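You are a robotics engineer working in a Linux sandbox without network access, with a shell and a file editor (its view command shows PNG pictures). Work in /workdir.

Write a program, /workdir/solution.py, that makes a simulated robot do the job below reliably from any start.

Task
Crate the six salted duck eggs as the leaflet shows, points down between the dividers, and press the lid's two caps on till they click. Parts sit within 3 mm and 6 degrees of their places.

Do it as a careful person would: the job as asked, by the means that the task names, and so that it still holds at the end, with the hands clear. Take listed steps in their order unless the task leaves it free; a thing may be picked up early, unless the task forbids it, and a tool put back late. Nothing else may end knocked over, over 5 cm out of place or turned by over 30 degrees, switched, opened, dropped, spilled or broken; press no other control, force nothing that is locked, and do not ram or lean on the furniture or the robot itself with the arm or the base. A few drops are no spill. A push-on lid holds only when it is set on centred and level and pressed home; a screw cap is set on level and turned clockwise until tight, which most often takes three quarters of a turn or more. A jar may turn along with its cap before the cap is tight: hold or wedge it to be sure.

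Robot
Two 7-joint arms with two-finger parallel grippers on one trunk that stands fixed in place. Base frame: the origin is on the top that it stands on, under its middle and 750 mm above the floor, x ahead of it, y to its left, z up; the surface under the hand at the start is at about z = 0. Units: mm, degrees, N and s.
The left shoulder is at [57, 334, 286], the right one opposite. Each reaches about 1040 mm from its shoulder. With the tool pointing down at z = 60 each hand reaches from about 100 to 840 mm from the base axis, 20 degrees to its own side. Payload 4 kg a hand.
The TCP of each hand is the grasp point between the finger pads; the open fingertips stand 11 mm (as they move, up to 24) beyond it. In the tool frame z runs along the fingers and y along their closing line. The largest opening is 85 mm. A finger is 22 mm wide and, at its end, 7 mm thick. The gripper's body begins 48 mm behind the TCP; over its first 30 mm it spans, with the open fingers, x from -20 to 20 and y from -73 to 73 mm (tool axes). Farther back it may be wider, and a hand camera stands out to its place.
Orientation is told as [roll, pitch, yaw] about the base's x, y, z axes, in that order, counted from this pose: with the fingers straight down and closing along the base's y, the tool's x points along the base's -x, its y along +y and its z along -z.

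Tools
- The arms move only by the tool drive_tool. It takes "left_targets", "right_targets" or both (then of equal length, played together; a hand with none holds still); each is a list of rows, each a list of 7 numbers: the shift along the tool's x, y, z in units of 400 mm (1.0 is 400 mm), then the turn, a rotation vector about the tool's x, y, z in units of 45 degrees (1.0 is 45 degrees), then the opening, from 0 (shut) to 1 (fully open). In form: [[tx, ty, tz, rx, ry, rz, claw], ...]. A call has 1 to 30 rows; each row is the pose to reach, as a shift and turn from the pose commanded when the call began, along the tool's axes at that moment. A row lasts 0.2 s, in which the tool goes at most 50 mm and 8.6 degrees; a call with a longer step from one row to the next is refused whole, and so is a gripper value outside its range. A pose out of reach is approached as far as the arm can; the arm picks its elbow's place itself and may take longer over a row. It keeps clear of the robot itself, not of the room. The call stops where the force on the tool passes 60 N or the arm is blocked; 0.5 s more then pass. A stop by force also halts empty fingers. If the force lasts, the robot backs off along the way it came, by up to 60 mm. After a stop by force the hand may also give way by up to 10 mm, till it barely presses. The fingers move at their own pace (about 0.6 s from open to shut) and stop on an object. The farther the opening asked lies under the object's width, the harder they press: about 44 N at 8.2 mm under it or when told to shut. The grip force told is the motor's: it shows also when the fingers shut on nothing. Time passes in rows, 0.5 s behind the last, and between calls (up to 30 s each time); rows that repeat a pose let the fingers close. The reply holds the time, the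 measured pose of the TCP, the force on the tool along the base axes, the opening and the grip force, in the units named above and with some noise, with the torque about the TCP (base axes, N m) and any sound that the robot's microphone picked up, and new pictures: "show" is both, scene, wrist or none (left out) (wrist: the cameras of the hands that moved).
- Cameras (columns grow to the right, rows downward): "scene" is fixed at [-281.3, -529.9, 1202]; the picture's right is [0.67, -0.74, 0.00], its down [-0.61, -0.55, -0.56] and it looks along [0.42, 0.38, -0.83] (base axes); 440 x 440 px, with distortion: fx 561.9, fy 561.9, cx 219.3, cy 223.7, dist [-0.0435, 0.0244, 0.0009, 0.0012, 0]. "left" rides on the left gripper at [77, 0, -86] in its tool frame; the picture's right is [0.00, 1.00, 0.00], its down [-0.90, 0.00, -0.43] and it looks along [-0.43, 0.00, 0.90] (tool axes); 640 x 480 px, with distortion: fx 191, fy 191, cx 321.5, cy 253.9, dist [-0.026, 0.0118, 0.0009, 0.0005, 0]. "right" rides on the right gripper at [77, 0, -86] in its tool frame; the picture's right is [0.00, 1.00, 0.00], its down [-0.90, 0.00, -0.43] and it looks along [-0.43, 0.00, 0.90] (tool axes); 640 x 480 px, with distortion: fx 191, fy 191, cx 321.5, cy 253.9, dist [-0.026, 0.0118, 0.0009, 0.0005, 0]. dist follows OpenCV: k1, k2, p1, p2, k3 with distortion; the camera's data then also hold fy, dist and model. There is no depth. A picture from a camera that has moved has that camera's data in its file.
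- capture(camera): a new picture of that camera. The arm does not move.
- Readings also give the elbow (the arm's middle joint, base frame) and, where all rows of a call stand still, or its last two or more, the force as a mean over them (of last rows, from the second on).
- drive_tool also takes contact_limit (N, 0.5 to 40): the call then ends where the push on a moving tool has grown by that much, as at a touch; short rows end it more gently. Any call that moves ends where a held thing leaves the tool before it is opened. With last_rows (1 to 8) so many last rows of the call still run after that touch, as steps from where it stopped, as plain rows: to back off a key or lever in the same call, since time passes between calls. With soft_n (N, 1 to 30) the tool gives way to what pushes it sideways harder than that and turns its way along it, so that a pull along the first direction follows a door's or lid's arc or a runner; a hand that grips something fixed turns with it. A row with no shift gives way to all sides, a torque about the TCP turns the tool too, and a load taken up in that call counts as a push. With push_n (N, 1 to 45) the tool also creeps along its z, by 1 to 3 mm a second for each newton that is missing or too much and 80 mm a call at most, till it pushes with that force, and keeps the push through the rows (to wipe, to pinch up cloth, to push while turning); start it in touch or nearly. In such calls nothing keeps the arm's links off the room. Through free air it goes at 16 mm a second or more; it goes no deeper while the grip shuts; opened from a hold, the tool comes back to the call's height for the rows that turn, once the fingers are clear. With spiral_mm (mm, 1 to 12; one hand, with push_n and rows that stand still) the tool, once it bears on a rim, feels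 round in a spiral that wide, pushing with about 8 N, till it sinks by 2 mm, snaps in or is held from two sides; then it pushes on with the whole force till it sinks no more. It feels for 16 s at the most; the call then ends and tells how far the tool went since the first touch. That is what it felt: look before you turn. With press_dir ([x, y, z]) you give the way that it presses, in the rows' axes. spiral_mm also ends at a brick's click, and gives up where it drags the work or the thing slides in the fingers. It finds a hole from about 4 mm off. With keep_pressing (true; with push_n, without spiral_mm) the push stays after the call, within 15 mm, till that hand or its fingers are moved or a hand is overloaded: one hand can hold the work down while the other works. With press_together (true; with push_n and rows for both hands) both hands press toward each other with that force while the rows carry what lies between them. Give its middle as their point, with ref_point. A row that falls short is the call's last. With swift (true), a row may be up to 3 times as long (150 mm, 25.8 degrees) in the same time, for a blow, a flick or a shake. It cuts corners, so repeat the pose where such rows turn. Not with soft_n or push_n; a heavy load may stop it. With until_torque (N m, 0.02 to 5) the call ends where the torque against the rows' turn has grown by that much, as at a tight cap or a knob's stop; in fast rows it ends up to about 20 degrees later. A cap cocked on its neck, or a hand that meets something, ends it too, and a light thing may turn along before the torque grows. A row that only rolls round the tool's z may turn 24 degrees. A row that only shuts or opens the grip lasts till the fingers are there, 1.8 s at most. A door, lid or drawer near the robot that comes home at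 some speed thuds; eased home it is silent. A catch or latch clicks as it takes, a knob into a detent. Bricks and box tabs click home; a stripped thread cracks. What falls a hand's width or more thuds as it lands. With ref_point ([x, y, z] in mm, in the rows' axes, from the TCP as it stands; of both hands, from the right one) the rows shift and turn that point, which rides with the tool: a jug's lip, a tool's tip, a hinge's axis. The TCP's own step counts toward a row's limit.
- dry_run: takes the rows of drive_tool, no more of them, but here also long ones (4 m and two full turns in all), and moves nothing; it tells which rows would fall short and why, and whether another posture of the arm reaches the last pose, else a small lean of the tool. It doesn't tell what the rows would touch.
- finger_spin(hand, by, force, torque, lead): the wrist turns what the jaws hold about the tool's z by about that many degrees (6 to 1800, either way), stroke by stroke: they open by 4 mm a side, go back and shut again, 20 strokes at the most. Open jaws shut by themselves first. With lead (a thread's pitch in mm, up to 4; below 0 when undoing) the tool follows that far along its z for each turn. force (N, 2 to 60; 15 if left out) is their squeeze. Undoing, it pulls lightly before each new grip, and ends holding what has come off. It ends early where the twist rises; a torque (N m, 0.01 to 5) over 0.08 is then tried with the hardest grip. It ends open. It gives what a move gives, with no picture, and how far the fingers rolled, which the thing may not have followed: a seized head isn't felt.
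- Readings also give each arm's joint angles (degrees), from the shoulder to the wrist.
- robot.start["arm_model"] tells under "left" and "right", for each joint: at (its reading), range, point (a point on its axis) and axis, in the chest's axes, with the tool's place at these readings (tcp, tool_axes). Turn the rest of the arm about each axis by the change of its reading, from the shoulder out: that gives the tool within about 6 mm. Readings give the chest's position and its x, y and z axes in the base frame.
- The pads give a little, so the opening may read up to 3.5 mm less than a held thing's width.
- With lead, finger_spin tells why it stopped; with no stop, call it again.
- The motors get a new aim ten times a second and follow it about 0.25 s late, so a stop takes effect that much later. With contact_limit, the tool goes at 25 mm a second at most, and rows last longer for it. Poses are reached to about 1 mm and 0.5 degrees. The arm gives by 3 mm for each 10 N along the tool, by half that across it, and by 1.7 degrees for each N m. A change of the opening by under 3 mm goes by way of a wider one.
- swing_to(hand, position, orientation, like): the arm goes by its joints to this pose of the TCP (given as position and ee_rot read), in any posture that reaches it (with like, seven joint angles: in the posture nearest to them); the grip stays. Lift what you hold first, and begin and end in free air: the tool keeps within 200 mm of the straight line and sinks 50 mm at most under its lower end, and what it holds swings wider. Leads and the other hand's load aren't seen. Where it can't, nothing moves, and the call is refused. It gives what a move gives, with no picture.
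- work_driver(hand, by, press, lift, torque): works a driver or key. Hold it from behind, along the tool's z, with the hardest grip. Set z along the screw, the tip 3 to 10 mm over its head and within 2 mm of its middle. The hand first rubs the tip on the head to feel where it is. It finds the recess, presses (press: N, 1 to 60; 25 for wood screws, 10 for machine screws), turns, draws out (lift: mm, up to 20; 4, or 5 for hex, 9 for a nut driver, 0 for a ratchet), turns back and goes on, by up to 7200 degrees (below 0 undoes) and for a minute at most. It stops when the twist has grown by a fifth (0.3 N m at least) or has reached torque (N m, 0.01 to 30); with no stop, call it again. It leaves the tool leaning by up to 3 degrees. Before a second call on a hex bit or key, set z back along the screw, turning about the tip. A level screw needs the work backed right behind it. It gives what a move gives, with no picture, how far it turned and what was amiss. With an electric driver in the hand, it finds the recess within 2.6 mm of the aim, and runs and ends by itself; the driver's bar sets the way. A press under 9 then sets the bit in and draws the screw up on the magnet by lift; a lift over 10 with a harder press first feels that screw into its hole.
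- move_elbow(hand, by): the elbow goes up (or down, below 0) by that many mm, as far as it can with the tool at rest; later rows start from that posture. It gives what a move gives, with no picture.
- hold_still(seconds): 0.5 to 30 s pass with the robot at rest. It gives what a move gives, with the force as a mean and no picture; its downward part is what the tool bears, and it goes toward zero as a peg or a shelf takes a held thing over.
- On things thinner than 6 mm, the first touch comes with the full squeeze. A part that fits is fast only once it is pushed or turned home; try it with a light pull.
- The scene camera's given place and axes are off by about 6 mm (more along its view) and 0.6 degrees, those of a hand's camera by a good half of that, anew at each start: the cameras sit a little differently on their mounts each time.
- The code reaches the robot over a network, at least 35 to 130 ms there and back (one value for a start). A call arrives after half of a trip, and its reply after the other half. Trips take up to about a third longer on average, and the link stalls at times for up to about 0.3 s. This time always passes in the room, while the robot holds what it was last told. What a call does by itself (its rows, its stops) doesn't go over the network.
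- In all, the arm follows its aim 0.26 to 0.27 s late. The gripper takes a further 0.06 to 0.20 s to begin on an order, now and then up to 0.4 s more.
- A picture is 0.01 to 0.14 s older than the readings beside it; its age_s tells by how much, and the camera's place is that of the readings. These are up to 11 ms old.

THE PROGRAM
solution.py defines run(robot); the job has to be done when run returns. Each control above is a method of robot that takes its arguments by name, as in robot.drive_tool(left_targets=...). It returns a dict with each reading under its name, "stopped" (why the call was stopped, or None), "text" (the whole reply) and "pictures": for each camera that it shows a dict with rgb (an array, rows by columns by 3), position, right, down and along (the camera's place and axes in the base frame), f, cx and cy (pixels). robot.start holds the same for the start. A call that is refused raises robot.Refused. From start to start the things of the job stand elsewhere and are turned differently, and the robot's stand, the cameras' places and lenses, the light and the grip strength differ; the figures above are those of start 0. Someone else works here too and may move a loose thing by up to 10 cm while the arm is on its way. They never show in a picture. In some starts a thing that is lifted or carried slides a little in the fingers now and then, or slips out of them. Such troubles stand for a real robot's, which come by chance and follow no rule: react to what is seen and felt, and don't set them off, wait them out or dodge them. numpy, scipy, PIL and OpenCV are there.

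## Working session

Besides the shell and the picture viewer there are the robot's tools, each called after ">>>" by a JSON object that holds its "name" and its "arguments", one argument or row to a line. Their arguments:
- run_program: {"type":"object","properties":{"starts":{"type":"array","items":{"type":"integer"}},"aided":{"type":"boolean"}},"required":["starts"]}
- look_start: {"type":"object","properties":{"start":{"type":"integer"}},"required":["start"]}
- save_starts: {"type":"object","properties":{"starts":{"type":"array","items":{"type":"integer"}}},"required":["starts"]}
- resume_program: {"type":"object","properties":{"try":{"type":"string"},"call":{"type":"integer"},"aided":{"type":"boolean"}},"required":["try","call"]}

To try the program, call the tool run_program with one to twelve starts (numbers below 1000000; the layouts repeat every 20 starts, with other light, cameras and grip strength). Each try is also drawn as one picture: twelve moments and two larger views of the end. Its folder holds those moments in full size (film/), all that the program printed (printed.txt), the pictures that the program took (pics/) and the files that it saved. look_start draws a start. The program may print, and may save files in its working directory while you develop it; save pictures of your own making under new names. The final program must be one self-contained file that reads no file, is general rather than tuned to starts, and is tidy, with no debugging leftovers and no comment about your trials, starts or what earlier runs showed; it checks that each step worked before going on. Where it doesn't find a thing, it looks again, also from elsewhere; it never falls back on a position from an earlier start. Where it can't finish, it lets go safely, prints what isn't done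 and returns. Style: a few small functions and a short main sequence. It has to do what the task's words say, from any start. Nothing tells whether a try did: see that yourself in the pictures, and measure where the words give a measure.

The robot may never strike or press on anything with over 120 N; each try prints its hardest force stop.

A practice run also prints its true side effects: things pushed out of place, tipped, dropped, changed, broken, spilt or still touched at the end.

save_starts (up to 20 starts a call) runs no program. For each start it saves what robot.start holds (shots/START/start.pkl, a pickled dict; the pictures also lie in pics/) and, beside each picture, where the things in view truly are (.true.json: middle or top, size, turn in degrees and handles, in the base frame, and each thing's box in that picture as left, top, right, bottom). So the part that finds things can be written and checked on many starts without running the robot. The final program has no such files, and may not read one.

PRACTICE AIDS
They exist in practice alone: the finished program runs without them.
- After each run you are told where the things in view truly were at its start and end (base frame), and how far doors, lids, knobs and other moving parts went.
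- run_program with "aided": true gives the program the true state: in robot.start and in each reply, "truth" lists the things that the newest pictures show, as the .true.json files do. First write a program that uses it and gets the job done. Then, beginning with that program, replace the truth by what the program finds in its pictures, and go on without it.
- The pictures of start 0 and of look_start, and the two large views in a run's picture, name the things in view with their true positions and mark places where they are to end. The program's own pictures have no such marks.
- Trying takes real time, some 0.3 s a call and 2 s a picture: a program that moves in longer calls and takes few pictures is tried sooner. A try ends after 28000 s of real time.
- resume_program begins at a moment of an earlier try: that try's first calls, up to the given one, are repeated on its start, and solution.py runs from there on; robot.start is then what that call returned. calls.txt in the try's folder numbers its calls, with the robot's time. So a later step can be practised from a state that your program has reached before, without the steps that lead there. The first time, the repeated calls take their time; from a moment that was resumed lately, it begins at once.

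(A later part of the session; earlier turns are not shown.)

>>> {"name": "run_program", "arguments": {
  "starts": [8408,8409,8410,8411,8412,8413,8414,8415,8401,8402,8403,8416]
}}

```text
start 8408: the program ran to its end; ended at 860 s after 451 calls; force stops 0; side effects: none; picture: runs/063_start8408/film.png
truly, at the start (base frame, mm): egg crate middle [340.0, 22.0, 51.0], turned -76.0 degrees; salted duck egg middle [272.0, 335.0, 40.0], turned -93.0 degrees; salted duck egg middle [268.0, 235.0, 40.0], turned -93.0 degrees; salted duck egg middle [357.0, 331.0, 40.0], turned -93.0 degrees; salted duck egg middle [352.0, 231.0, 40.0], turned -93.0 degrees; salted duck egg middle [442.0, 327.0, 40.0], turned -93.0 degrees; salted duck egg middle [437.0, 227.0, 40.0], turned -93.0 degrees; long divider middle [274.0, -244.0, 29.0], turned -95.0 degrees; short divider middle [222.0, -213.0, 29.0], turned -5.0 degrees; short divider middle [210.0, -345.0, 29.0], turned -5.0 degrees; slatted lid middle [415.0, -296.0, 43.0], turned -95.0 degrees; post cap middle [259.0, -368.0, 18.0], turned -95.0 degrees; post cap middle [300.0, -415.0, 18.0], turned 17.0 degrees; crate parts board middle [346.0, -290.0, 15.0], turned -95.0 degrees; egg board middle [370.0, 280.0, 15.0], turned -93.0 degrees; egg crate leaflet middle [637.0, 13.0, 133.0], turned -90.0 degrees
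truly, at the end (base frame, mm): egg crate middle [281.0, 18.0, 51.0], turned -75.0 degrees; salted duck egg middle [324.0, -30.0, 44.0], turned -95.0 degrees; salted duck egg middle [268.0, -45.0, 44.0], turned 35.0 degrees; salted duck egg middle [310.0, 25.0, 44.0], turned -130.0 degrees; salted duck egg middle [252.0, 11.0, 43.0], turned 165.0 degrees; salted duck egg middle [295.0, 82.0, 44.0], turned -125.0 degrees; salted duck egg middle [238.0, 67.0, 43.0], turned 165.0 degrees; long divider middle [281.0, 18.0, 30.0], turned -75.0 degrees; short divider middle [289.0, -10.0, 30.0], turned 105.0 degrees; short divider middle [274.0, 46.0, 30.0], turned -75.0 degrees; slatted lid middle [281.0, 18.0, 76.0], turned -75.0 degrees; post cap middle [256.0, 113.0, 98.0], turned -125.0 degrees; post cap middle [306.0, -77.0, 98.0], turned 108.0 degrees; egg board middle [370.0, 284.0, 15.0], turned -93.0 degrees; crate parts board middle [346.0, -290.0, 15.0], turned -95.0 degrees; egg crate leaflet middle [637.0, 13.0, 133.0], turned -90.0 degrees
Trying again: the long divider is not where it was expected
Trying again: the short divider is not in the fingers
Trying again: the right hand was stopped on its way
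The crate is packed and both caps have clicked.

start 8409: the program ran to its end; ended at 648 s after 367 calls; force stops 0; side effects: none; picture: runs/063_start8409/film.png
truly, at the start (base frame, mm): egg crate middle [281.0, -11.0, 51.0], turned -67.0 degrees; salted duck egg middle [267.0, 359.0, 40.0], turned -90.0 degrees; salted duck egg middle [266.0, 259.0, 40.0], turned -90.0 degrees; salted duck egg middle [352.0, 359.0, 40.0], turned -90.0 degrees; salted duck egg middle [351.0, 259.0, 40.0], turned -90.0 degrees; salted duck egg middle [437.0, 358.0, 40.0], turned -90.0 degrees; salted duck egg middle [436.0, 258.0, 40.0], turned -90.0 degrees; long divider middle [277.0, -262.0, 29.0], turned -91.0 degrees; short divider middle [223.0, -235.0, 29.0], turned -1.0 degrees; short divider middle [220.0, -367.0, 29.0], turned -1.0 degrees; slatted lid middle [421.0, -305.0, 43.0], turned -91.0 degrees; post cap middle [269.0, -387.0, 18.0], turned -91.0 degrees; post cap middle [308.0, -427.0, 18.0], turned -88.0 degrees; egg crate leaflet middle [633.0, 31.0, 133.0], turned -89.0 degrees; crate parts board middle [351.0, -304.0, 15.0], turned -91.0 degrees; egg board middle [367.0, 309.0, 15.0], turned -90.0 degrees
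truly, at the end (base frame, mm): egg crate middle [281.0, -12.0, 51.0], turned -67.0 degrees; salted duck egg middle [331.0, -54.0, 44.0], turned -82.0 degrees; salted duck egg middle [277.0, -77.0, 44.0], turned -178.0 degrees; salted duck egg middle [308.0, 0.0, 43.0], turned -126.0 degrees; salted duck egg middle [254.0, -24.0, 43.0], turned 173.0 degrees; salted duck egg middle [285.0, 53.0, 44.0], turned -112.0 degrees; salted duck egg middle [231.0, 29.0, 43.0], turned 174.0 degrees; long divider middle [281.0, -12.0, 30.0], turned -67.0 degrees; short divider middle [292.0, -39.0, 30.0], turned 113.0 degrees; short divider middle [270.0, 15.0, 30.0], turned -67.0 degrees; slatted lid middle [281.0, -12.0, 76.0], turned -67.0 degrees; post cap middle [242.0, 78.0, 98.0], turned -143.0 degrees; post cap middle [320.0, -102.0, 98.0], turned -155.0 degrees; egg board middle [367.0, 309.0, 15.0], turned -90.0 degrees; crate parts board middle [351.0, -304.0, 15.0], turned -91.0 degrees; egg crate leaflet middle [633.0, 31.0, 133.0], turned -89.0 degrees
The crate is packed and both caps have clicked.

start 8410: the program ran to its end; ended at 710 s after 398 calls; force stops 0; side effects: none; picture: runs/063_start8410/film.png
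truly, at the start (base frame, mm): egg crate middle [269.0, 26.0, 51.0], turned 9.0 degrees; salted duck egg middle [225.0, 358.0, 40.0], turned -92.0 degrees; salted duck egg middle [221.0, 258.0, 40.0], turned -92.0 degrees; salted duck egg middle [310.0, 355.0, 40.0], turned -92.0 degrees; salted duck egg middle [306.0, 255.0, 40.0], turned -92.0 degrees; salted duck egg middle [395.0, 352.0, 40.0], turned -92.0 degrees; salted duck egg middle [391.0, 252.0, 40.0], turned -92.0 degrees; long divider middle [230.0, -265.0, 29.0], turned -98.0 degrees; short divider middle [178.0, -232.0, 29.0], turned -8.0 degrees; short divider middle [161.0, -362.0, 29.0], turned -8.0 degrees; slatted lid middle [368.0, -324.0, 43.0], turned -98.0 degrees; post cap middle [208.0, -388.0, 18.0], turned -98.0 degrees; post cap middle [249.0, -419.0, 18.0], turned -98.0 degrees; egg crate leaflet middle [596.0, 3.0, 133.0], turned -91.0 degrees; crate parts board middle [299.0, -314.0, 15.0], turned -98.0 degrees; egg board middle [323.0, 304.0, 15.0], turned -92.0 degrees
truly, at the end (base frame, mm): egg crate middle [268.0, 25.0, 51.0], turned 9.0 degrees; salted duck egg middle [329.0, 4.0, 43.0], turned -81.0 degrees; salted duck egg middle [272.0, -4.0, 43.0], turned -111.0 degrees; salted duck egg middle [215.0, -13.0, 43.0], turned 99.0 degrees; salted duck egg middle [320.0, 63.0, 43.0], turned 128.0 degrees; salted duck egg middle [263.0, 53.0, 44.0], turned -122.0 degrees; salted duck egg middle [206.0, 45.0, 43.0], turned 159.0 degrees; long divider middle [267.0, 25.0, 30.0], turned 9.0 degrees; short divider middle [239.0, 21.0, 30.0], turned -171.0 degrees; short divider middle [297.0, 29.0, 30.0], turned 9.0 degrees; slatted lid middle [268.0, 25.0, 76.0], turned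 -171.0 degrees; post cap middle [364.0, 40.0, 98.0], turned -153.0 degrees; post cap middle [171.0, 10.0, 98.0], turned -134.0 degrees; egg board middle [323.0, 305.0, 15.0], turned -92.0 degrees; crate parts board middle [299.0, -314.0, 15.0], turned -98.0 degrees; egg crate leaflet middle [596.0, 3.0, 133.0], turned -91.0 degrees
The crate is packed and both caps have clicked.

start 8411: the program ran to its end; ended at 704 s after 389 calls; force stops 0; side effects: none; picture: runs/063_start8411/film.png
truly, at the start (base frame, mm): egg crate middle [236.0, 51.0, 51.0], turned -90.0 degrees; salted duck egg middle [220.0, 378.0, 40.0], turned -88.0 degrees; salted duck egg middle [223.0, 278.0, 40.0], turned -88.0 degrees; salted duck egg middle [305.0, 381.0, 40.0], turned -88.0 degrees; salted duck egg middle [308.0, 281.0, 40.0], turned -88.0 degrees; salted duck egg middle [389.0, 384.0, 40.0], turned -88.0 degrees; salted duck egg middle [393.0, 284.0, 40.0], turned -88.0 degrees; long divider middle [239.0, -196.0, 29.0], turned -88.0 degrees; short divider middle [183.0, -172.0, 29.0], turned 2.0 degrees; short divider middle [188.0, -304.0, 29.0], turned 2.0 degrees; slatted lid middle [386.0, -230.0, 43.0], turned -88.0 degrees; post cap middle [239.0, -321.0, 18.0], turned -88.0 degrees; post cap middle [293.0, -315.0, 18.0], turned 129.0 degrees; crate parts board middle [316.0, -233.0, 15.0], turned -88.0 degrees; egg crate leaflet middle [598.0, 71.0, 133.0], turned -90.0 degrees; egg board middle [321.0, 332.0, 15.0], turned -88.0 degrees
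truly, at the end (base frame, mm): egg crate middle [236.0, 52.0, 51.0], turned -90.0 degrees; salted duck egg middle [266.0, -6.0, 44.0], turned -102.0 degrees; salted duck egg middle [207.0, -6.0, 43.0], turned -31.0 degrees; salted duck egg middle [266.0, 52.0, 44.0], turned -17.0 degrees; salted duck egg middle [207.0, 52.0, 43.0], turned -90.0 degrees; salted duck egg middle [266.0, 110.0, 43.0], turned -150.0 degrees; salted duck egg middle [207.0, 110.0, 43.0], turned 151.0 degrees; long divider middle [236.0, 52.0, 30.0], turned -90.0 degrees; short divider middle [236.0, 81.0, 30.0], turned 90.0 degrees; short divider middle [236.0, 23.0, 30.0], turned -90.0 degrees; slatted lid middle [236.0, 53.0, 76.0], turned -91.0 degrees; post cap middle [237.0, 150.0, 98.0], turned -59.0 degrees; post cap middle [236.0, -46.0, 98.0], turned 53.0 degrees; egg board middle [321.0, 332.0, 15.0], turned -88.0 degrees; crate parts board middle [316.0, -233.0, 15.0], turned -88.0 degrees; egg crate leaflet middle [598.0, 71.0, 133.0], turned -90.0 degrees
The crate is packed and both caps have clicked.

start 8412: the program ran to its end; ended at 715 s after 435 calls; force stops 0; side effects: none; picture: runs/063_start8412/film.png
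truly, at the start (base frame, mm): egg crate middle [273.0, -49.0, 51.0], turned 21.0 degrees; salted duck egg middle [276.0, 271.0, 40.0], turned -89.0 degrees; salted duck egg middle [278.0, 171.0, 40.0], turned -89.0 degrees; salted duck egg middle [361.0, 273.0, 40.0], turned -89.0 degrees; salted duck egg middle [363.0, 173.0, 40.0], turned -89.0 degrees; salted duck egg middle [446.0, 274.0, 40.0], turned -89.0 degrees; salted duck egg middle [448.0, 174.0, 40.0], turned -89.0 degrees; long divider middle [298.0, -321.0, 29.0], turned -90.0 degrees; short divider middle [243.0, -295.0, 29.0], turned 0.0 degrees; short divider middle [243.0, -427.0, 29.0], turned 0.0 degrees; slatted lid middle [443.0, -361.0, 43.0], turned -90.0 degrees; post cap middle [293.0, -446.0, 18.0], turned -90.0 degrees; post cap middle [338.0, -471.0, 18.0], turned -90.0 degrees; egg crate leaflet middle [646.0, -41.0, 133.0], turned -90.0 degrees; folded yellow t-shirt middle [242.0, -780.0, 31.0], turned -89.0 degrees; folded yellow t-shirt middle [245.0, -776.0, 10.0], turned -91.0 degrees
truly, at the end (base frame, mm): egg crate middle [271.0, -50.0, 51.0], turned 21.0 degrees; salted duck egg middle [336.0, -56.0, 43.0], turned -99.0 degrees; salted duck egg middle [282.0, -77.0, 43.0], turned -158.0 degrees; salted duck egg middle [228.0, -98.0, 43.0], turned -99.0 degrees; salted duck egg middle [315.0, -1.0, 44.0], turned -83.0 degrees; salted duck egg middle [261.0, -22.0, 43.0], turned -99.0 degrees; salted duck egg middle [207.0, -43.0, 43.0], turned 172.0 degrees; long divider middle [271.0, -50.0, 30.0], turned 21.0 degrees; short divider middle [299.0, -40.0, 30.0], turned 21.0 degrees; short divider middle [245.0, -60.0, 30.0], turned 21.0 degrees; slatted lid middle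 [272.0, -50.0, 76.0], turned 21.0 degrees; post cap middle [363.0, -14.0, 98.0], turned -141.0 degrees; post cap middle [180.0, -85.0, 98.0], turned 6.0 degrees; crate parts board middle [373.0, -361.0, 15.0], turned -90.0 degrees; egg board middle [378.0, 224.0, 15.0], turned -89.0 degrees; egg crate leaflet middle [646.0, -41.0, 133.0], turned -90.0 degrees
The crate is packed and both caps have clicked.

start 8413: the program ran to its end; ended at 718 s after 418 calls; force stops 0; side effects: none; picture: runs/063_start8413/film.png
truly, at the start (base frame, mm): egg crate middle [270.0, 79.0, 51.0], turned -84.0 degrees; salted duck egg middle [213.0, 390.0, 40.0], turned -85.0 degrees; salted duck egg middle [221.0, 291.0, 40.0], turned -85.0 degrees; salted duck egg middle [298.0, 397.0, 40.0], turned -85.0 degrees; salted duck egg middle [306.0, 297.0, 40.0], turned -85.0 degrees; salted duck egg middle [382.0, 404.0, 40.0], turned -85.0 degrees; salted duck egg middle [390.0, 304.0, 40.0], turned -85.0 degrees; long divider middle [227.0, -221.0, 29.0], turned -88.0 degrees; short divider middle [172.0, -197.0, 29.0], turned 2.0 degrees; short divider middle [177.0, -329.0, 29.0], turned 2.0 degrees; slatted lid middle [374.0, -256.0, 43.0], turned -88.0 degrees; post cap middle [208.0, -353.0, 18.0], turned 60.0 degrees; post cap middle [273.0, -370.0, 18.0], turned -88.0 degrees; egg crate leaflet middle [596.0, 59.0, 133.0], turned -90.0 degrees; crate parts board middle [304.0, -258.0, 15.0], turned -88.0 degrees; egg board middle [317.0, 348.0, 15.0], turned -85.0 degrees
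truly, at the end (base frame, mm): egg crate middle [359.0, 99.0, 51.0], turned -97.0 degrees; salted duck egg middle [388.0, 96.0, 43.0], turned 57.0 degrees; salted duck egg middle [382.0, 38.0, 44.0], turned -73.0 degrees; salted duck egg middle [323.0, 45.0, 44.0], turned 71.0 degrees; salted duck egg middle [395.0, 153.0, 43.0], turned -5.0 degrees; salted duck egg middle [336.0, 160.0, 43.0], turned -66.0 degrees; salted duck egg middle [330.0, 103.0, 43.0], turned -39.0 degrees; short divider middle [356.0, 70.0, 30.0], turned 83.0 degrees; short divider middle [363.0, 127.0, 30.0], turned -97.0 degrees; slatted lid middle [359.0, 99.0, 76.0], turned -97.0 degrees; post cap middle [370.0, 196.0, 98.0], turned -22.0 degrees; post cap middle [348.0, 2.0, 98.0], turned -155.0 degrees; egg board middle [317.0, 348.0, 15.0], turned -85.0 degrees; crate parts board middle [304.0, -258.0, 15.0], turned -88.0 degrees; egg crate leaflet middle [596.0, 59.0, 133.0], turned -90.0 degrees; folded yellow t-shirt middle [192.0, -680.0, 31.0], turned -89.0 degrees
The crate is packed and both caps have clicked.

start 8414: the program ran to its end; ended at 727 s after 421 calls; force stops 0; side effects: none; picture: runs/063_start8414/film.png
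truly, at the start (base frame, mm): egg crate middle [261.0, -53.0, 51.0], turned -112.0 degrees; salted duck egg middle [225.0, 300.0, 40.0], turned -92.0 degrees; salted duck egg middle [221.0, 200.0, 40.0], turned -92.0 degrees; salted duck egg middle [310.0, 297.0, 40.0], turned -92.0 degrees; salted duck egg middle [306.0, 197.0, 40.0], turned -92.0 degrees; salted duck egg middle [395.0, 294.0, 40.0], turned -92.0 degrees; salted duck egg middle [391.0, 194.0, 40.0], turned -92.0 degrees; long divider middle [250.0, -320.0, 29.0], turned -92.0 degrees; short divider middle [195.0, -292.0, 29.0], turned -2.0 degrees; short divider middle [192.0, -424.0, 29.0], turned -2.0 degrees; slatted lid middle [393.0, -364.0, 43.0], turned -92.0 degrees; post cap middle [241.0, -444.0, 18.0], turned -92.0 degrees; post cap middle [299.0, -475.0, 18.0], turned -93.0 degrees; egg crate leaflet middle [596.0, -41.0, 133.0], turned -90.0 degrees; crate parts board middle [324.0, -362.0, 15.0], turned -92.0 degrees; egg board middle [323.0, 246.0, 15.0], turned -92.0 degrees
truly, at the end (base frame, mm): egg crate middle [258.0, -51.0, 51.0], turned -113.0 degrees; salted duck egg middle [263.0, -116.0, 43.0], turned -111.0 degrees; salted duck egg middle [285.0, -63.0, 43.0], turned -54.0 degrees; salted duck egg middle [208.0, -93.0, 43.0], turned -23.0 degrees; salted duck egg middle [308.0, -9.0, 44.0], turned -133.0 degrees; salted duck egg middle [231.0, -40.0, 43.0], turned -83.0 degrees; salted duck egg middle [253.0, 14.0, 43.0], turned -55.0 degrees; long divider middle [258.0, -51.0, 30.0], turned -113.0 degrees; short divider middle [270.0, -25.0, 30.0], turned -113.0 degrees; short divider middle [247.0, -78.0, 30.0], turned -113.0 degrees; slatted lid middle [258.0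, -52.0, 76.0], turned 67.0 degrees; post cap middle [297.0, 39.0, 98.0], turned 126.0 degrees; post cap middle [220.0, -142.0, 98.0], turned -12.0 degrees; crate parts board middle [324.0, -362.0, 15.0], turned -92.0 degrees; egg board middle [323.0, 244.0, 15.0], turned -93.0 degrees; egg crate leaflet middle [596.0, -41.0, 133.0], turned -90.0 degrees
The crate is packed and both caps have clicked.

start 8415: the program ran to its end; ended at 1465 s after 703 calls; force stops 0; side effects: none; picture: runs/063_start8415/film.png
truly, at the start (base frame, mm): egg crate middle [297.0, 49.0, 51.0], turned -116.0 degrees; salted duck egg middle [274.0, 401.0, 40.0], turned -93.0 degrees; salted duck egg middle [270.0, 301.0, 40.0], turned -93.0 degrees; salted duck egg middle [359.0, 397.0, 40.0], turned -93.0 degrees; salted duck egg middle [355.0, 297.0, 40.0], turned -93.0 degrees; salted duck egg middle [444.0, 393.0, 40.0], turned -93.0 degrees; salted duck egg middle [439.0, 293.0, 40.0], turned -93.0 degrees; long divider middle [273.0, -219.0, 29.0], turned -86.0 degrees; short divider middle [216.0, -198.0, 29.0], turned 4.0 degrees; short divider middle [226.0, -329.0, 29.0], turned 4.0 degrees; slatted lid middle [420.0, -248.0, 43.0], turned -86.0 degrees; post cap middle [277.0, -344.0, 18.0], turned -86.0 degrees; post cap middle [324.0, -366.0, 18.0], turned -86.0 degrees; crate parts board middle [351.0, -253.0, 15.0], turned -86.0 degrees; egg crate leaflet middle [647.0, 91.0, 133.0], turned -91.0 degrees; egg board middle [372.0, 346.0, 15.0], turned -93.0 degrees
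truly, at the end (base frame, mm): egg crate middle [296.0, 51.0, 51.0], turned -116.0 degrees; salted duck egg middle [323.0, 38.0, 44.0], turned 45.0 degrees; salted duck egg middle [298.0, -14.0, 43.0], turned -86.0 degrees; salted duck egg middle [348.0, 90.0, 43.0], turned -175.0 degrees; salted duck egg middle [245.0, 11.0, 43.0], turned -178.0 degrees; salted duck egg middle [269.0, 64.0, 43.0], turned -87.0 degrees; salted duck egg middle [295.0, 116.0, 43.0], turned -148.0 degrees; long divider middle [297.0, 51.0, 30.0], turned -116.0 degrees; short divider middle [284.0, 25.0, 30.0], turned 64.0 degrees; short divider middle [309.0, 77.0, 30.0], turned 65.0 degrees; slatted lid middle [296.0, 52.0, 76.0], turned -116.0 degrees; post cap middle [339.0, 139.0, 98.0], turned -142.0 degrees; post cap middle [254.0, -37.0, 98.0], turned -59.0 degrees; egg board middle [373.0, 349.0, 15.0], turned -93.0 degrees; crate parts board middle [350.0, -254.0, 15.0], turned -86.0 degrees; egg crate leaflet middle [647.0, 91.0, 133.0], turned -91.0 degrees
Trying again: the left hand was stopped on its way
Trying again: the egg is not in the fingers
Trying again: the left hand was stopped on its way
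Trying again: the right hand was stopped on its way
The crate is packed and both caps have clicked.

start 8401: the program ran to its end; ended at 790 s after 458 calls; force stops 0; side effects: none; picture: runs/063_start8401/film.png
truly, at the start (base frame, mm): egg crate middle [296.0, 2.0, 51.0], turned -76.0 degrees; salted duck egg middle [277.0, 339.0, 40.0], turned -93.0 degrees; salted duck egg middle [273.0, 239.0, 40.0], turned -93.0 degrees; salted duck egg middle [362.0, 335.0, 40.0], turned -93.0 degrees; salted duck egg middle [357.0, 235.0, 40.0], turned -93.0 degrees; salted duck egg middle [447.0, 331.0, 40.0], turned -93.0 degrees; salted duck egg middle [442.0, 231.0, 40.0], turned -93.0 degrees; long divider middle [287.0, -266.0, 29.0], turned -90.0 degrees; short divider middle [232.0, -239.0, 29.0], turned 0.0 degrees; short divider middle [231.0, -371.0, 29.0], turned 0.0 degrees; slatted lid middle [431.0, -307.0, 43.0], turned -90.0 degrees; post cap middle [281.0, -391.0, 18.0], turned -90.0 degrees; post cap middle [325.0, -416.0, 18.0], turned -90.0 degrees; egg board middle [375.0, 285.0, 15.0], turned -93.0 degrees; crate parts board middle [361.0, -306.0, 15.0], turned -90.0 degrees; egg crate leaflet middle [650.0, 22.0, 133.0], turned -90.0 degrees
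truly, at the end (base frame, mm): egg crate middle [293.0, 3.0, 51.0], turned -76.0 degrees; salted duck egg middle [336.0, -46.0, 44.0], turned -96.0 degrees; salted duck egg middle [279.0, -60.0, 44.0], turned 32.0 degrees; salted duck egg middle [322.0, 11.0, 43.0], turned -135.0 degrees; salted duck egg middle [265.0, -4.0, 43.0], turned 164.0 degrees; salted duck egg middle [308.0, 67.0, 44.0], turned -124.0 degrees; salted duck egg middle [250.0, 52.0, 44.0], turned 170.0 degrees; long divider middle [293.0, 3.0, 30.0], turned -76.0 degrees; short divider middle [300.0, -25.0, 30.0], turned 104.0 degrees; short divider middle [287.0, 31.0, 30.0], turned -76.0 degrees; slatted lid middle [293.0, 3.0, 76.0], turned -76.0 degrees; post cap middle [269.0, 98.0, 98.0], turned -146.0 degrees; post cap middle [317.0, -92.0, 98.0], turned -31.0 degrees; crate parts board middle [361.0, -306.0, 15.0], turned -90.0 degrees; egg board middle [375.0, 286.0, 15.0], turned -93.0 degrees; egg crate leaflet middle [650.0, 22.0, 133.0], turned -90.0 degrees
Trying again: the egg is not in the fingers
The crate is packed and both caps have clicked.

start 8402: the program ran to its end; ended at 681 s after 405 calls; force stops 0; side effects: none; picture: runs/063_start8402/film.png
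truly, at the start (base frame, mm): egg crate middle [344.0, 5.0, 51.0], turned 62.0 degrees; salted duck egg middle [268.0, 328.0, 40.0], turned -92.0 degrees; salted duck egg middle [264.0, 228.0, 40.0], turned -92.0 degrees; salted duck egg middle [353.0, 325.0, 40.0], turned -92.0 degrees; salted duck egg middle [349.0, 225.0, 40.0], turned -92.0 degrees; salted duck egg middle [438.0, 322.0, 40.0], turned -92.0 degrees; salted duck egg middle [434.0, 222.0, 40.0], turned -92.0 degrees; long divider middle [305.0, -255.0, 29.0], turned -90.0 degrees; short divider middle [250.0, -229.0, 29.0], turned 0.0 degrees; short divider middle [250.0, -361.0, 29.0], turned 0.0 degrees; slatted lid middle [450.0, -295.0, 43.0], turned -90.0 degrees; post cap middle [301.0, -398.0, 18.0], turned 63.0 degrees; post cap middle [345.0, -405.0, 18.0], turned -90.0 degrees; crate parts board middle [380.0, -295.0, 15.0], turned -90.0 degrees; egg crate leaflet middle [646.0, 9.0, 133.0], turned -90.0 degrees; egg board middle [366.0, 274.0, 15.0], turned -92.0 degrees
truly, at the end (base frame, mm): egg crate middle [346.0, 6.0, 51.0], turned 61.0 degrees; salted duck egg middle [344.0, -59.0, 43.0], turned -148.0 degrees; salted duck egg middle [372.0, -8.0, 43.0], turned -60.0 degrees; salted duck egg middle [400.0, 43.0, 44.0], turned -169.0 degrees; salted duck egg middle [292.0, -30.0, 43.0], turned -149.0 degrees; salted duck egg middle [320.0, 20.0, 44.0], turned -77.0 degrees; salted duck egg middle [349.0, 71.0, 43.0], turned -60.0 degrees; long divider middle [347.0, 6.0, 30.0], turned 61.0 degrees; short divider middle [333.0, -20.0, 30.0], turned 61.0 degrees; short divider middle [361.0, 31.0, 30.0], turned 61.0 degrees; slatted lid middle [346.0, 6.0, 76.0], turned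 -119.0 degrees; post cap middle [394.0, 92.0, 98.0], turned -102.0 degrees; post cap middle [299.0, -80.0, 98.0], turned -28.0 degrees; egg board middle [368.0, 275.0, 15.0], turned -92.0 degrees; crate parts board middle [380.0, -295.0, 15.0], turned -90.0 degrees; egg crate leaflet middle [646.0, 9.0, 133.0], turned -90.0 degrees
The crate is packed and both caps have clicked.

start 8403: the program ran to its end; ended at 722 s after 389 calls; force stops 0; side effects: none; picture: runs/063_start8403/film.png
truly, at the start (base frame, mm): egg crate middle [349.0, 114.0, 51.0], turned -125.0 degrees; salted duck egg middle [275.0, 437.0, 40.0], turned -92.0 degrees; salted duck egg middle [270.0, 338.0, 40.0], turned -92.0 degrees; salted duck egg middle [360.0, 434.0, 40.0], turned -92.0 degrees; salted duck egg middle [355.0, 334.0, 40.0], turned -92.0 degrees; salted duck egg middle [444.0, 430.0, 40.0], turned -92.0 degrees; salted duck egg middle [440.0, 330.0, 40.0], turned -92.0 degrees; long divider middle [288.0, -173.0, 29.0], turned -96.0 degrees; short divider middle [236.0, -142.0, 29.0], turned -6.0 degrees; short divider middle [223.0, -273.0, 29.0], turned -6.0 degrees; slatted lid middle [430.0, -216.0, 43.0], turned -91.0 degrees; post cap middle [270.0, -297.0, 18.0], turned -96.0 degrees; post cap middle [313.0, -327.0, 18.0], turned -96.0 degrees; egg board middle [372.0, 383.0, 15.0], turned -92.0 degrees; egg crate leaflet middle [646.0, 109.0, 133.0], turned -90.0 degrees; crate parts board middle [358.0, -221.0, 15.0], turned -96.0 degrees
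truly, at the end (base frame, mm): egg crate middle [344.0, 114.0, 51.0], turned -126.0 degrees; salted duck egg middle [401.0, 144.0, 44.0], turned 32.0 degrees; salted duck egg middle [334.0, 49.0, 44.0], turned 32.0 degrees; salted duck egg middle [286.0, 84.0, 43.0], turned 173.0 degrees; salted duck egg middle [367.0, 97.0, 43.0], turned 177.0 degrees; salted duck egg middle [320.0, 131.0, 43.0], turned -96.0 degrees; salted duck egg middle [354.0, 178.0, 44.0], turned -86.0 degrees; long divider middle [344.0, 114.0, 30.0], turned -126.0 degrees; short divider middle [326.0, 91.0, 30.0], turned -126.0 degrees; short divider middle [361.0, 137.0, 30.0], turned 54.0 degrees; slatted lid middle [343.0, 114.0, 76.0], turned -126.0 degrees; post cap middle [401.0, 193.0, 98.0], turned -42.0 degrees; post cap middle [286.0, 34.0, 98.0], turned -161.0 degrees; egg board middle [374.0, 382.0, 15.0], turned -92.0 degrees; crate parts board middle [358.0, -221.0, 15.0], turned -96.0 degrees; egg crate leaflet middle [646.0, 109.0, 133.0], turned -90.0 degrees
Trying again: the short divider did not go home
The crate is packed and both caps have clicked.

start 8416: the program ran to its end; ended at 688 s after 406 calls; force stops 0; side effects: none; picture: runs/063_start8416/film.png
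truly, at the start (base frame, mm): egg crate middle [348.0, 11.0, 51.0], turned -79.0 degrees; salted duck egg middle [265.0, 324.0, 40.0], turned -86.0 degrees; salted duck egg middle [271.0, 225.0, 40.0], turned -86.0 degrees; salted duck egg middle [350.0, 330.0, 40.0], turned -86.0 degrees; salted duck egg middle [356.0, 230.0, 40.0], turned -86.0 degrees; salted duck egg middle [435.0, 335.0, 40.0], turned -86.0 degrees; salted duck egg middle [441.0, 235.0, 40.0], turned -86.0 degrees; long divider middle [287.0, -254.0, 29.0], turned -96.0 degrees; short divider middle [236.0, -222.0, 29.0], turned -6.0 degrees; short divider middle [221.0, -353.0, 29.0], turned -6.0 degrees; slatted lid middle [427.0, -311.0, 43.0], turned -96.0 degrees; post cap middle [268.0, -378.0, 18.0], turned -96.0 degrees; post cap middle [309.0, -416.0, 18.0], turned -29.0 degrees; egg crate leaflet middle [646.0, 9.0, 133.0], turned -90.0 degrees; crate parts board middle [357.0, -303.0, 15.0], turned -96.0 degrees; egg board middle [368.0, 281.0, 15.0], turned -86.0 degrees
truly, at the end (base frame, mm): egg crate middle [346.0, 12.0, 51.0], turned -80.0 degrees; salted duck egg middle [385.0, -40.0, 43.0], turned -109.0 degrees; salted duck egg middle [327.0, -50.0, 44.0], turned 31.0 degrees; salted duck egg middle [375.0, 18.0, 44.0], turned -123.0 degrees; salted duck egg middle [317.0, 7.0, 43.0], turned 159.0 degrees; salted duck egg middle [364.0, 75.0, 44.0], turned -118.0 degrees; salted duck egg middle [306.0, 64.0, 43.0], turned 160.0 degrees; long divider middle [346.0, 13.0, 30.0], turned -80.0 degrees; short divider middle [351.0, -16.0, 30.0], turned 101.0 degrees; short divider middle [340.0, 41.0, 30.0], turned -80.0 degrees; slatted lid middle [346.0, 12.0, 76.0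], turned -80.0 degrees; post cap middle [328.0, 109.0, 98.0], turned -161.0 degrees; post cap middle [363.0, -84.0, 98.0], turned -93.0 degrees; crate parts board middle [357.0, -303.0, 15.0], turned -96.0 degrees; egg board middle [368.0, 281.0, 15.0], turned -86.0 degrees; egg crate leaflet middle [646.0, 9.0, 133.0], turned -90.0 degrees
The crate is packed and both caps have clicked.
```

```bash
cd /workdir && md5sum solution.py && cat dev/mont.py | head -40 && ls -d */063* 2>/dev/null; for s in 8415 8408 8413 8401 8403; do d=$(ls -d */063_start$s); echo "== $d"; cat $d/printed.txt | head -30; ls $d | head; done
```

```text
550f087bfee45f68017aa395dd0c99dd  solution.py
import sys,glob,cv2,numpy as np
d,lo,hi=sys.argv[1],int(sys.argv[2]),int(sys.argv[3]); cam=sys.argv[4] if len(sys.argv)>4 else ''
fs=[f for f in sorted(glob.glob(f'/workdir/runs/{d}/pics/*{cam}.png')) if lo<=int(f.split('/')[-1].split('_')[0])<=hi and 'scene' not in f]
n=20
if len(fs)>n: fs=[fs[int(i)] for i in np.linspace(0,len(fs)-1,n)]
T=[]
for f in fs:
    im=cv2.resize(cv2.imread(f)[0:400,60:580],(312,240),interpolation=cv2.INTER_AREA); cv2.putText(im,f.split('/')[-1][:-4],(3,14),0,0.5,(0,255,255),1); T.append(im)
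while len(T)%5: T.append(T[0]*0)
cv2.imwrite('/tmp/m.png',np.vstack([np.hstack(T[i:i+5]) for i in range(0,len(T),5)]))
runs/063_start8401
runs/063_start8402
runs/063_start8403
runs/063_start8408
runs/063_start8409
runs/063_start8410
runs/063_start8411
runs/063_start8412
runs/063_start8413
runs/063_start8414
runs/063_start8415
runs/063_start8416
== runs/063_start8415
Trying again: the left hand was stopped on its way
Trying again: the egg is not in the fingers
Trying again: the left hand was stopped on its way
Trying again: the right hand was stopped on its way
The crate is packed and both caps have clicked.
calls.txt
film
film.png
pics
printed.txt
solution.py
== runs/063_start8408
Trying again: the long divider is not where it was expected
Trying again: the short divider is not in the fingers
Trying again: the right hand was stopped on its way
The crate is packed and both caps have clicked.
calls.txt
film
film.png
pics
printed.txt
solution.py
== runs/063_start8413
The crate is packed and both caps have clicked.
calls.txt
film
film.png
pics
printed.txt
solution.py
== runs/063_start8401
Trying again: the egg is not in the fingers
The crate is packed and both caps have clicked.
calls.txt
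film
film.png
pics
printed.txt
solution.py
== runs/063_start8403
Trying again: the short divider did not go home
The crate is packed and both caps have clicked.
calls.txt
film
film.png
pics
printed.txt
solution.py
```

View /workdir/runs/063_start8415/film.png

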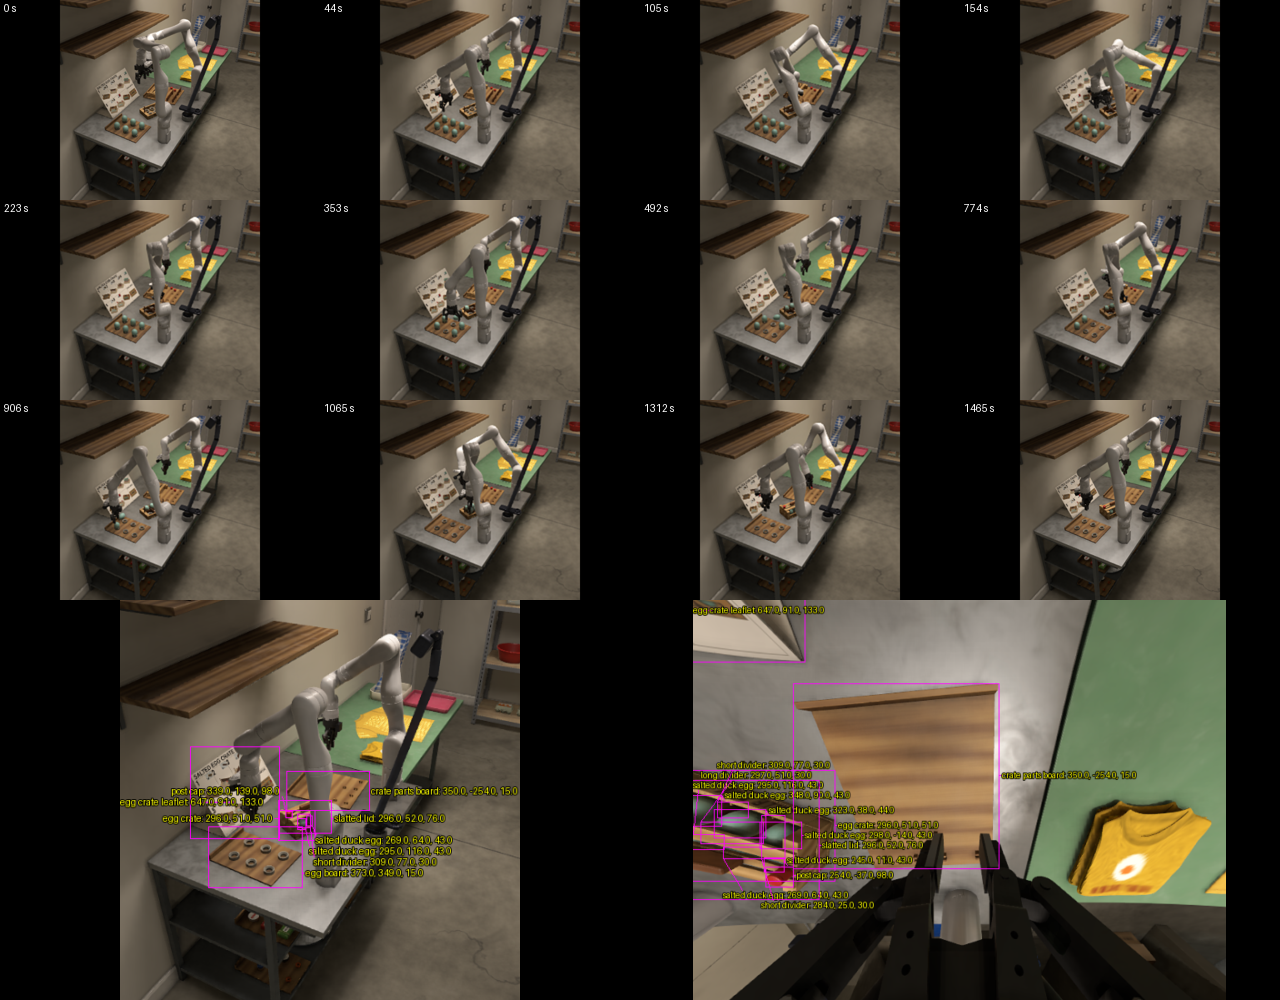

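View /workdir/runs/063_start8413/film.png

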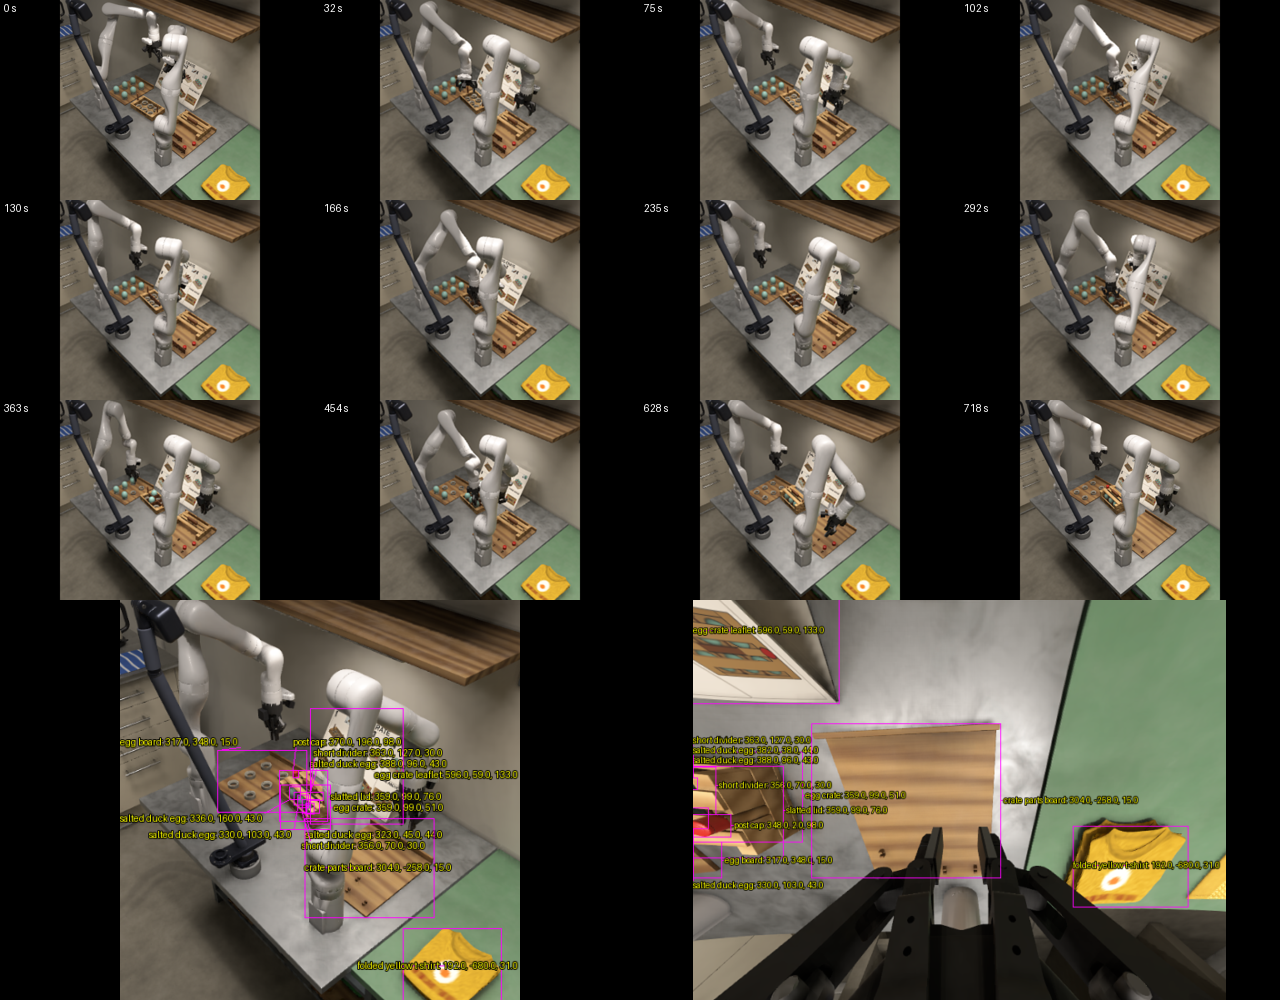

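View /workdir/runs/063_start8408/film.png

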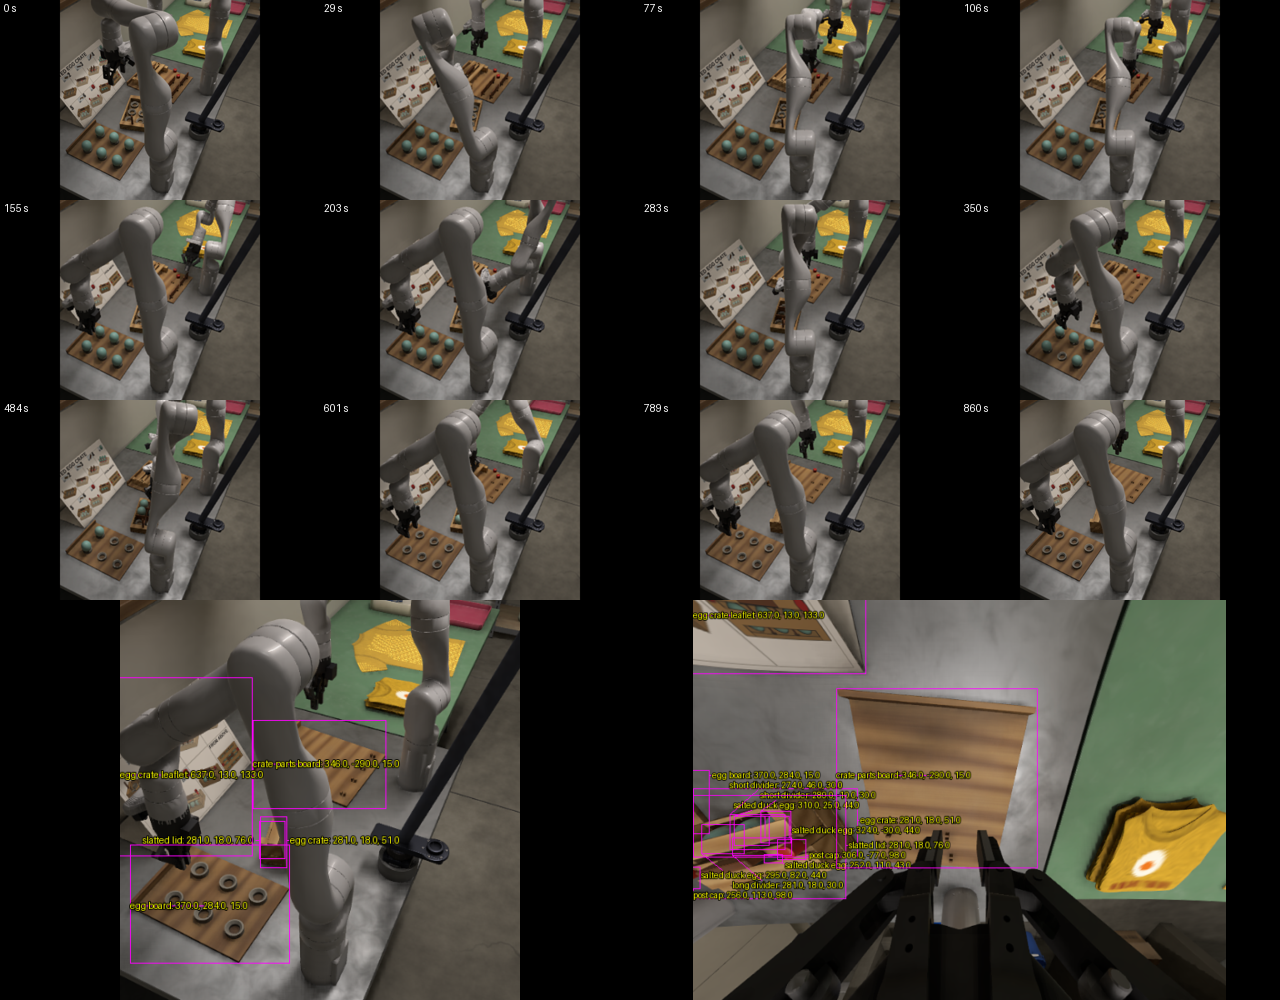

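```bash
cd /workdir && grep -n "stopped on its way" -B12 -A3 solution.py | head -70; for s in 8415 8408 8401; do echo "== $s"; head -3 runs/063_start$s/calls.txt | cut -c1-220; grep -n -i -E "left the|leaves|slip|thud|drop|blocked" runs/063_start$s/calls.txt | cut -c1-260 | head; ls runs/063_start$s/pics/*.png | wc -l; done
```

```text
477-        """Up, across at that height or more (upright in the middle of a wide turn), and warily down to target."""
478-        start, end = (np.r_[numbers(f)[:5], self.easy_yaw(f) + self.twist(f)] for f in (self.aim, target))
479-        start[2], end[2] = max(start[2], height), max(end[2], height)
480-        stops = np.linspace(start, end, 2 + int(max(abs(end - start) / (80, 80, 80, 15, 15, 15))))
481-        for stop in stops:
482-            roll, pitch = stop[3:5] * min(80, abs(stop[5] - start[5]), abs(stop[5] - end[5])) / 80
483-            stop[2:5] += np.hypot(roll, pitch), -roll, -pitch
484-        least = min(295, self.reach(pose(*start)), self.reach(pose(*end)))
485-        across = self.move(*(self.eased(pose(*stop), least) for stop in stops))
486-        if not across or (target[2, 3] < height and not self.move(target, step=5, contact_limit=6)):
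487-            if "would meet" in self.reply["text"]:
488-                self.move(pose(40, 30 * self.side) @ self.aim, step=5, contact_limit=6)
489:            raise Trouble(f"the {self.name} hand was stopped on its way")
490-
491-    def swing(self, frame, last_joint=0):
492-        """Go there in the elbow-up posture, from which the whole table is within the joints' ranges."""
== 8415
1 2.1 s drive_tool
2 3.0 s move_elbow
3 8.1 s swing_to
215
== 8408
1 2.1 s drive_tool
2 3.0 s move_elbow
3 8.1 s swing_to
126
== 8401
1 1.8 s drive_tool
2 2.6 s move_elbow
3 7.6 s swing_to
127
```

```bash
cd /workdir && for s in 8415 8408 8413; do echo == $s; ls runs/063_start$s/pics/*.png | xargs -n1 basename | sed 's/.png//;s/_left/L/;s/_right/R/;s/_scene/S/' | tr '\n' ' '; echo; done
python3 dev/mont.py 063_start8413 0 9999 && cp /tmp/m.png /tmp/m8413.png
python3 dev/mont.py 063_start8415 0 9999 left && cp /tmp/m.png /tmp/m8415L.png
python3 dev/mont.py 063_start8415 0 9999 right && cp /tmp/m.png /tmp/m8415R.png
python3 dev/mont.py 063_start8408 0 9999 right && cp /tmp/m.png /tmp/m8408R.png
```

```text
== 8415
000L 000R 000S 012L 015L 017L 020L 024R 028R 031R 033R 036R 041L 044L 053L 054R 064L 065R 070R 074R 076R 086L 087R 096L 097R 102R 107L 110L 119L 120R 129L 130R 134L 137L 139L 145L 148L 150L 152L 154L 157L 159L 161L 165L 167L 175L 176R 184L 185R 198L 199R 203L 205L 207L 209L 211L 214L 216L 218L 222L 224L 233L 234R 242L 243R 246L 249L 251L 253L 256L 258L 260L 263L 269R 271R 278L 281L 283L 285L 287L 289L 291L 293L 299R 301R 309L 310R 318L 319R 332L 333R 345L 346R 351L 354L 356L 358L 360L 362L 364L 366L 369L 371L 373L 377L 379L 389L 391L 393L 395L 399L 401L 408L 409R 417L 418R 431L 432R 444L 445R 448L 450L 452L 454L 457L 459L 461L 463L 465L 468L 470L 476L 478L 480L 482L 484L 486L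 488L 490L 492L 496L 498L 505L 506R 514L 515R 519L 521L 523L 525L 528L 530L 532L 534L 536L 539L 541L 550L 552L 554L 556L 558L 561L 563L 570L 571R 580L 581R 593L 594R 598R 601R 603R 611L 612R 621L 622R 625R 629R 631R 639L 640R 648L 649R 654R 658R 660R 666R 668R 670R 672R 676L 679L 689R 691R 693R 695R 698R 701R 710R 712R 714R 716R 719R 721R 731R 733R 735R 737R 740R 742R 749L 750R 758L 759R 
== 8408
000L 000R 000S 012L 015L 017L 020L 024R 027R 029R 032R 035R 040L 044R 050L 052L 062L 063R 072L 073R 078R 082R 084R 092R 094R 097R 099R 103R 105R 113L 114R 123L 124R 129R 131R 133R 136R 141L 143L 152L 153R 162L 163R 166L 170L 172L 179L 180R 189L 190R 203L 204R 208L 212L 214L 222L 223R 231L 232R 245L 246R 249L 253L 255L 262L 263R 272L 273R 276L 279L 282L 289L 290R 298L 300R 304L 306L 309L 311L 319L 320R 328L 329R 342L 343R 346L 348L 351L 353L 361L 362R 370L 371R 375R 378R 381R 388L 389R 397L 398R 402R 407L 409L 417L 418R 426L 427R 431R 434R 436R 443R 445R 447R 449R 455L 457L 469R 471R 473R 475R 479R 481R 489L 490R 498L 499R 
== 8413
000L 000R 000S 012L 015L 017L 020L 024R 028R 031R 033R 038R 043L 046L 055L 056R 066L 067R 072R 074R 076R 082L 084L 093L 094R 103L 104R 109R 111R 114R 117R 120R 129L 130R 139L 140R 147L 150L 153L 161L 162R 170L 171R 184L 185R 198L 199R 203L 206L 208L 216L 217R 225L 226R 231L 234L 236L 244L 245R 254L 255R 267L 268R 272L 275L 277L 285L 286R 294L 295R 308L 309R 312L 315L 318L 326L 327R 336L 337R 340L 343L 345L 353L 354R 362L 363R 376L 377R 381R 384R 386R 395L 396R 404L 405R 409R 414R 416R 424L 425R 434L 435R 439R 443R 445R 453L 454R 462L 463R 
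```

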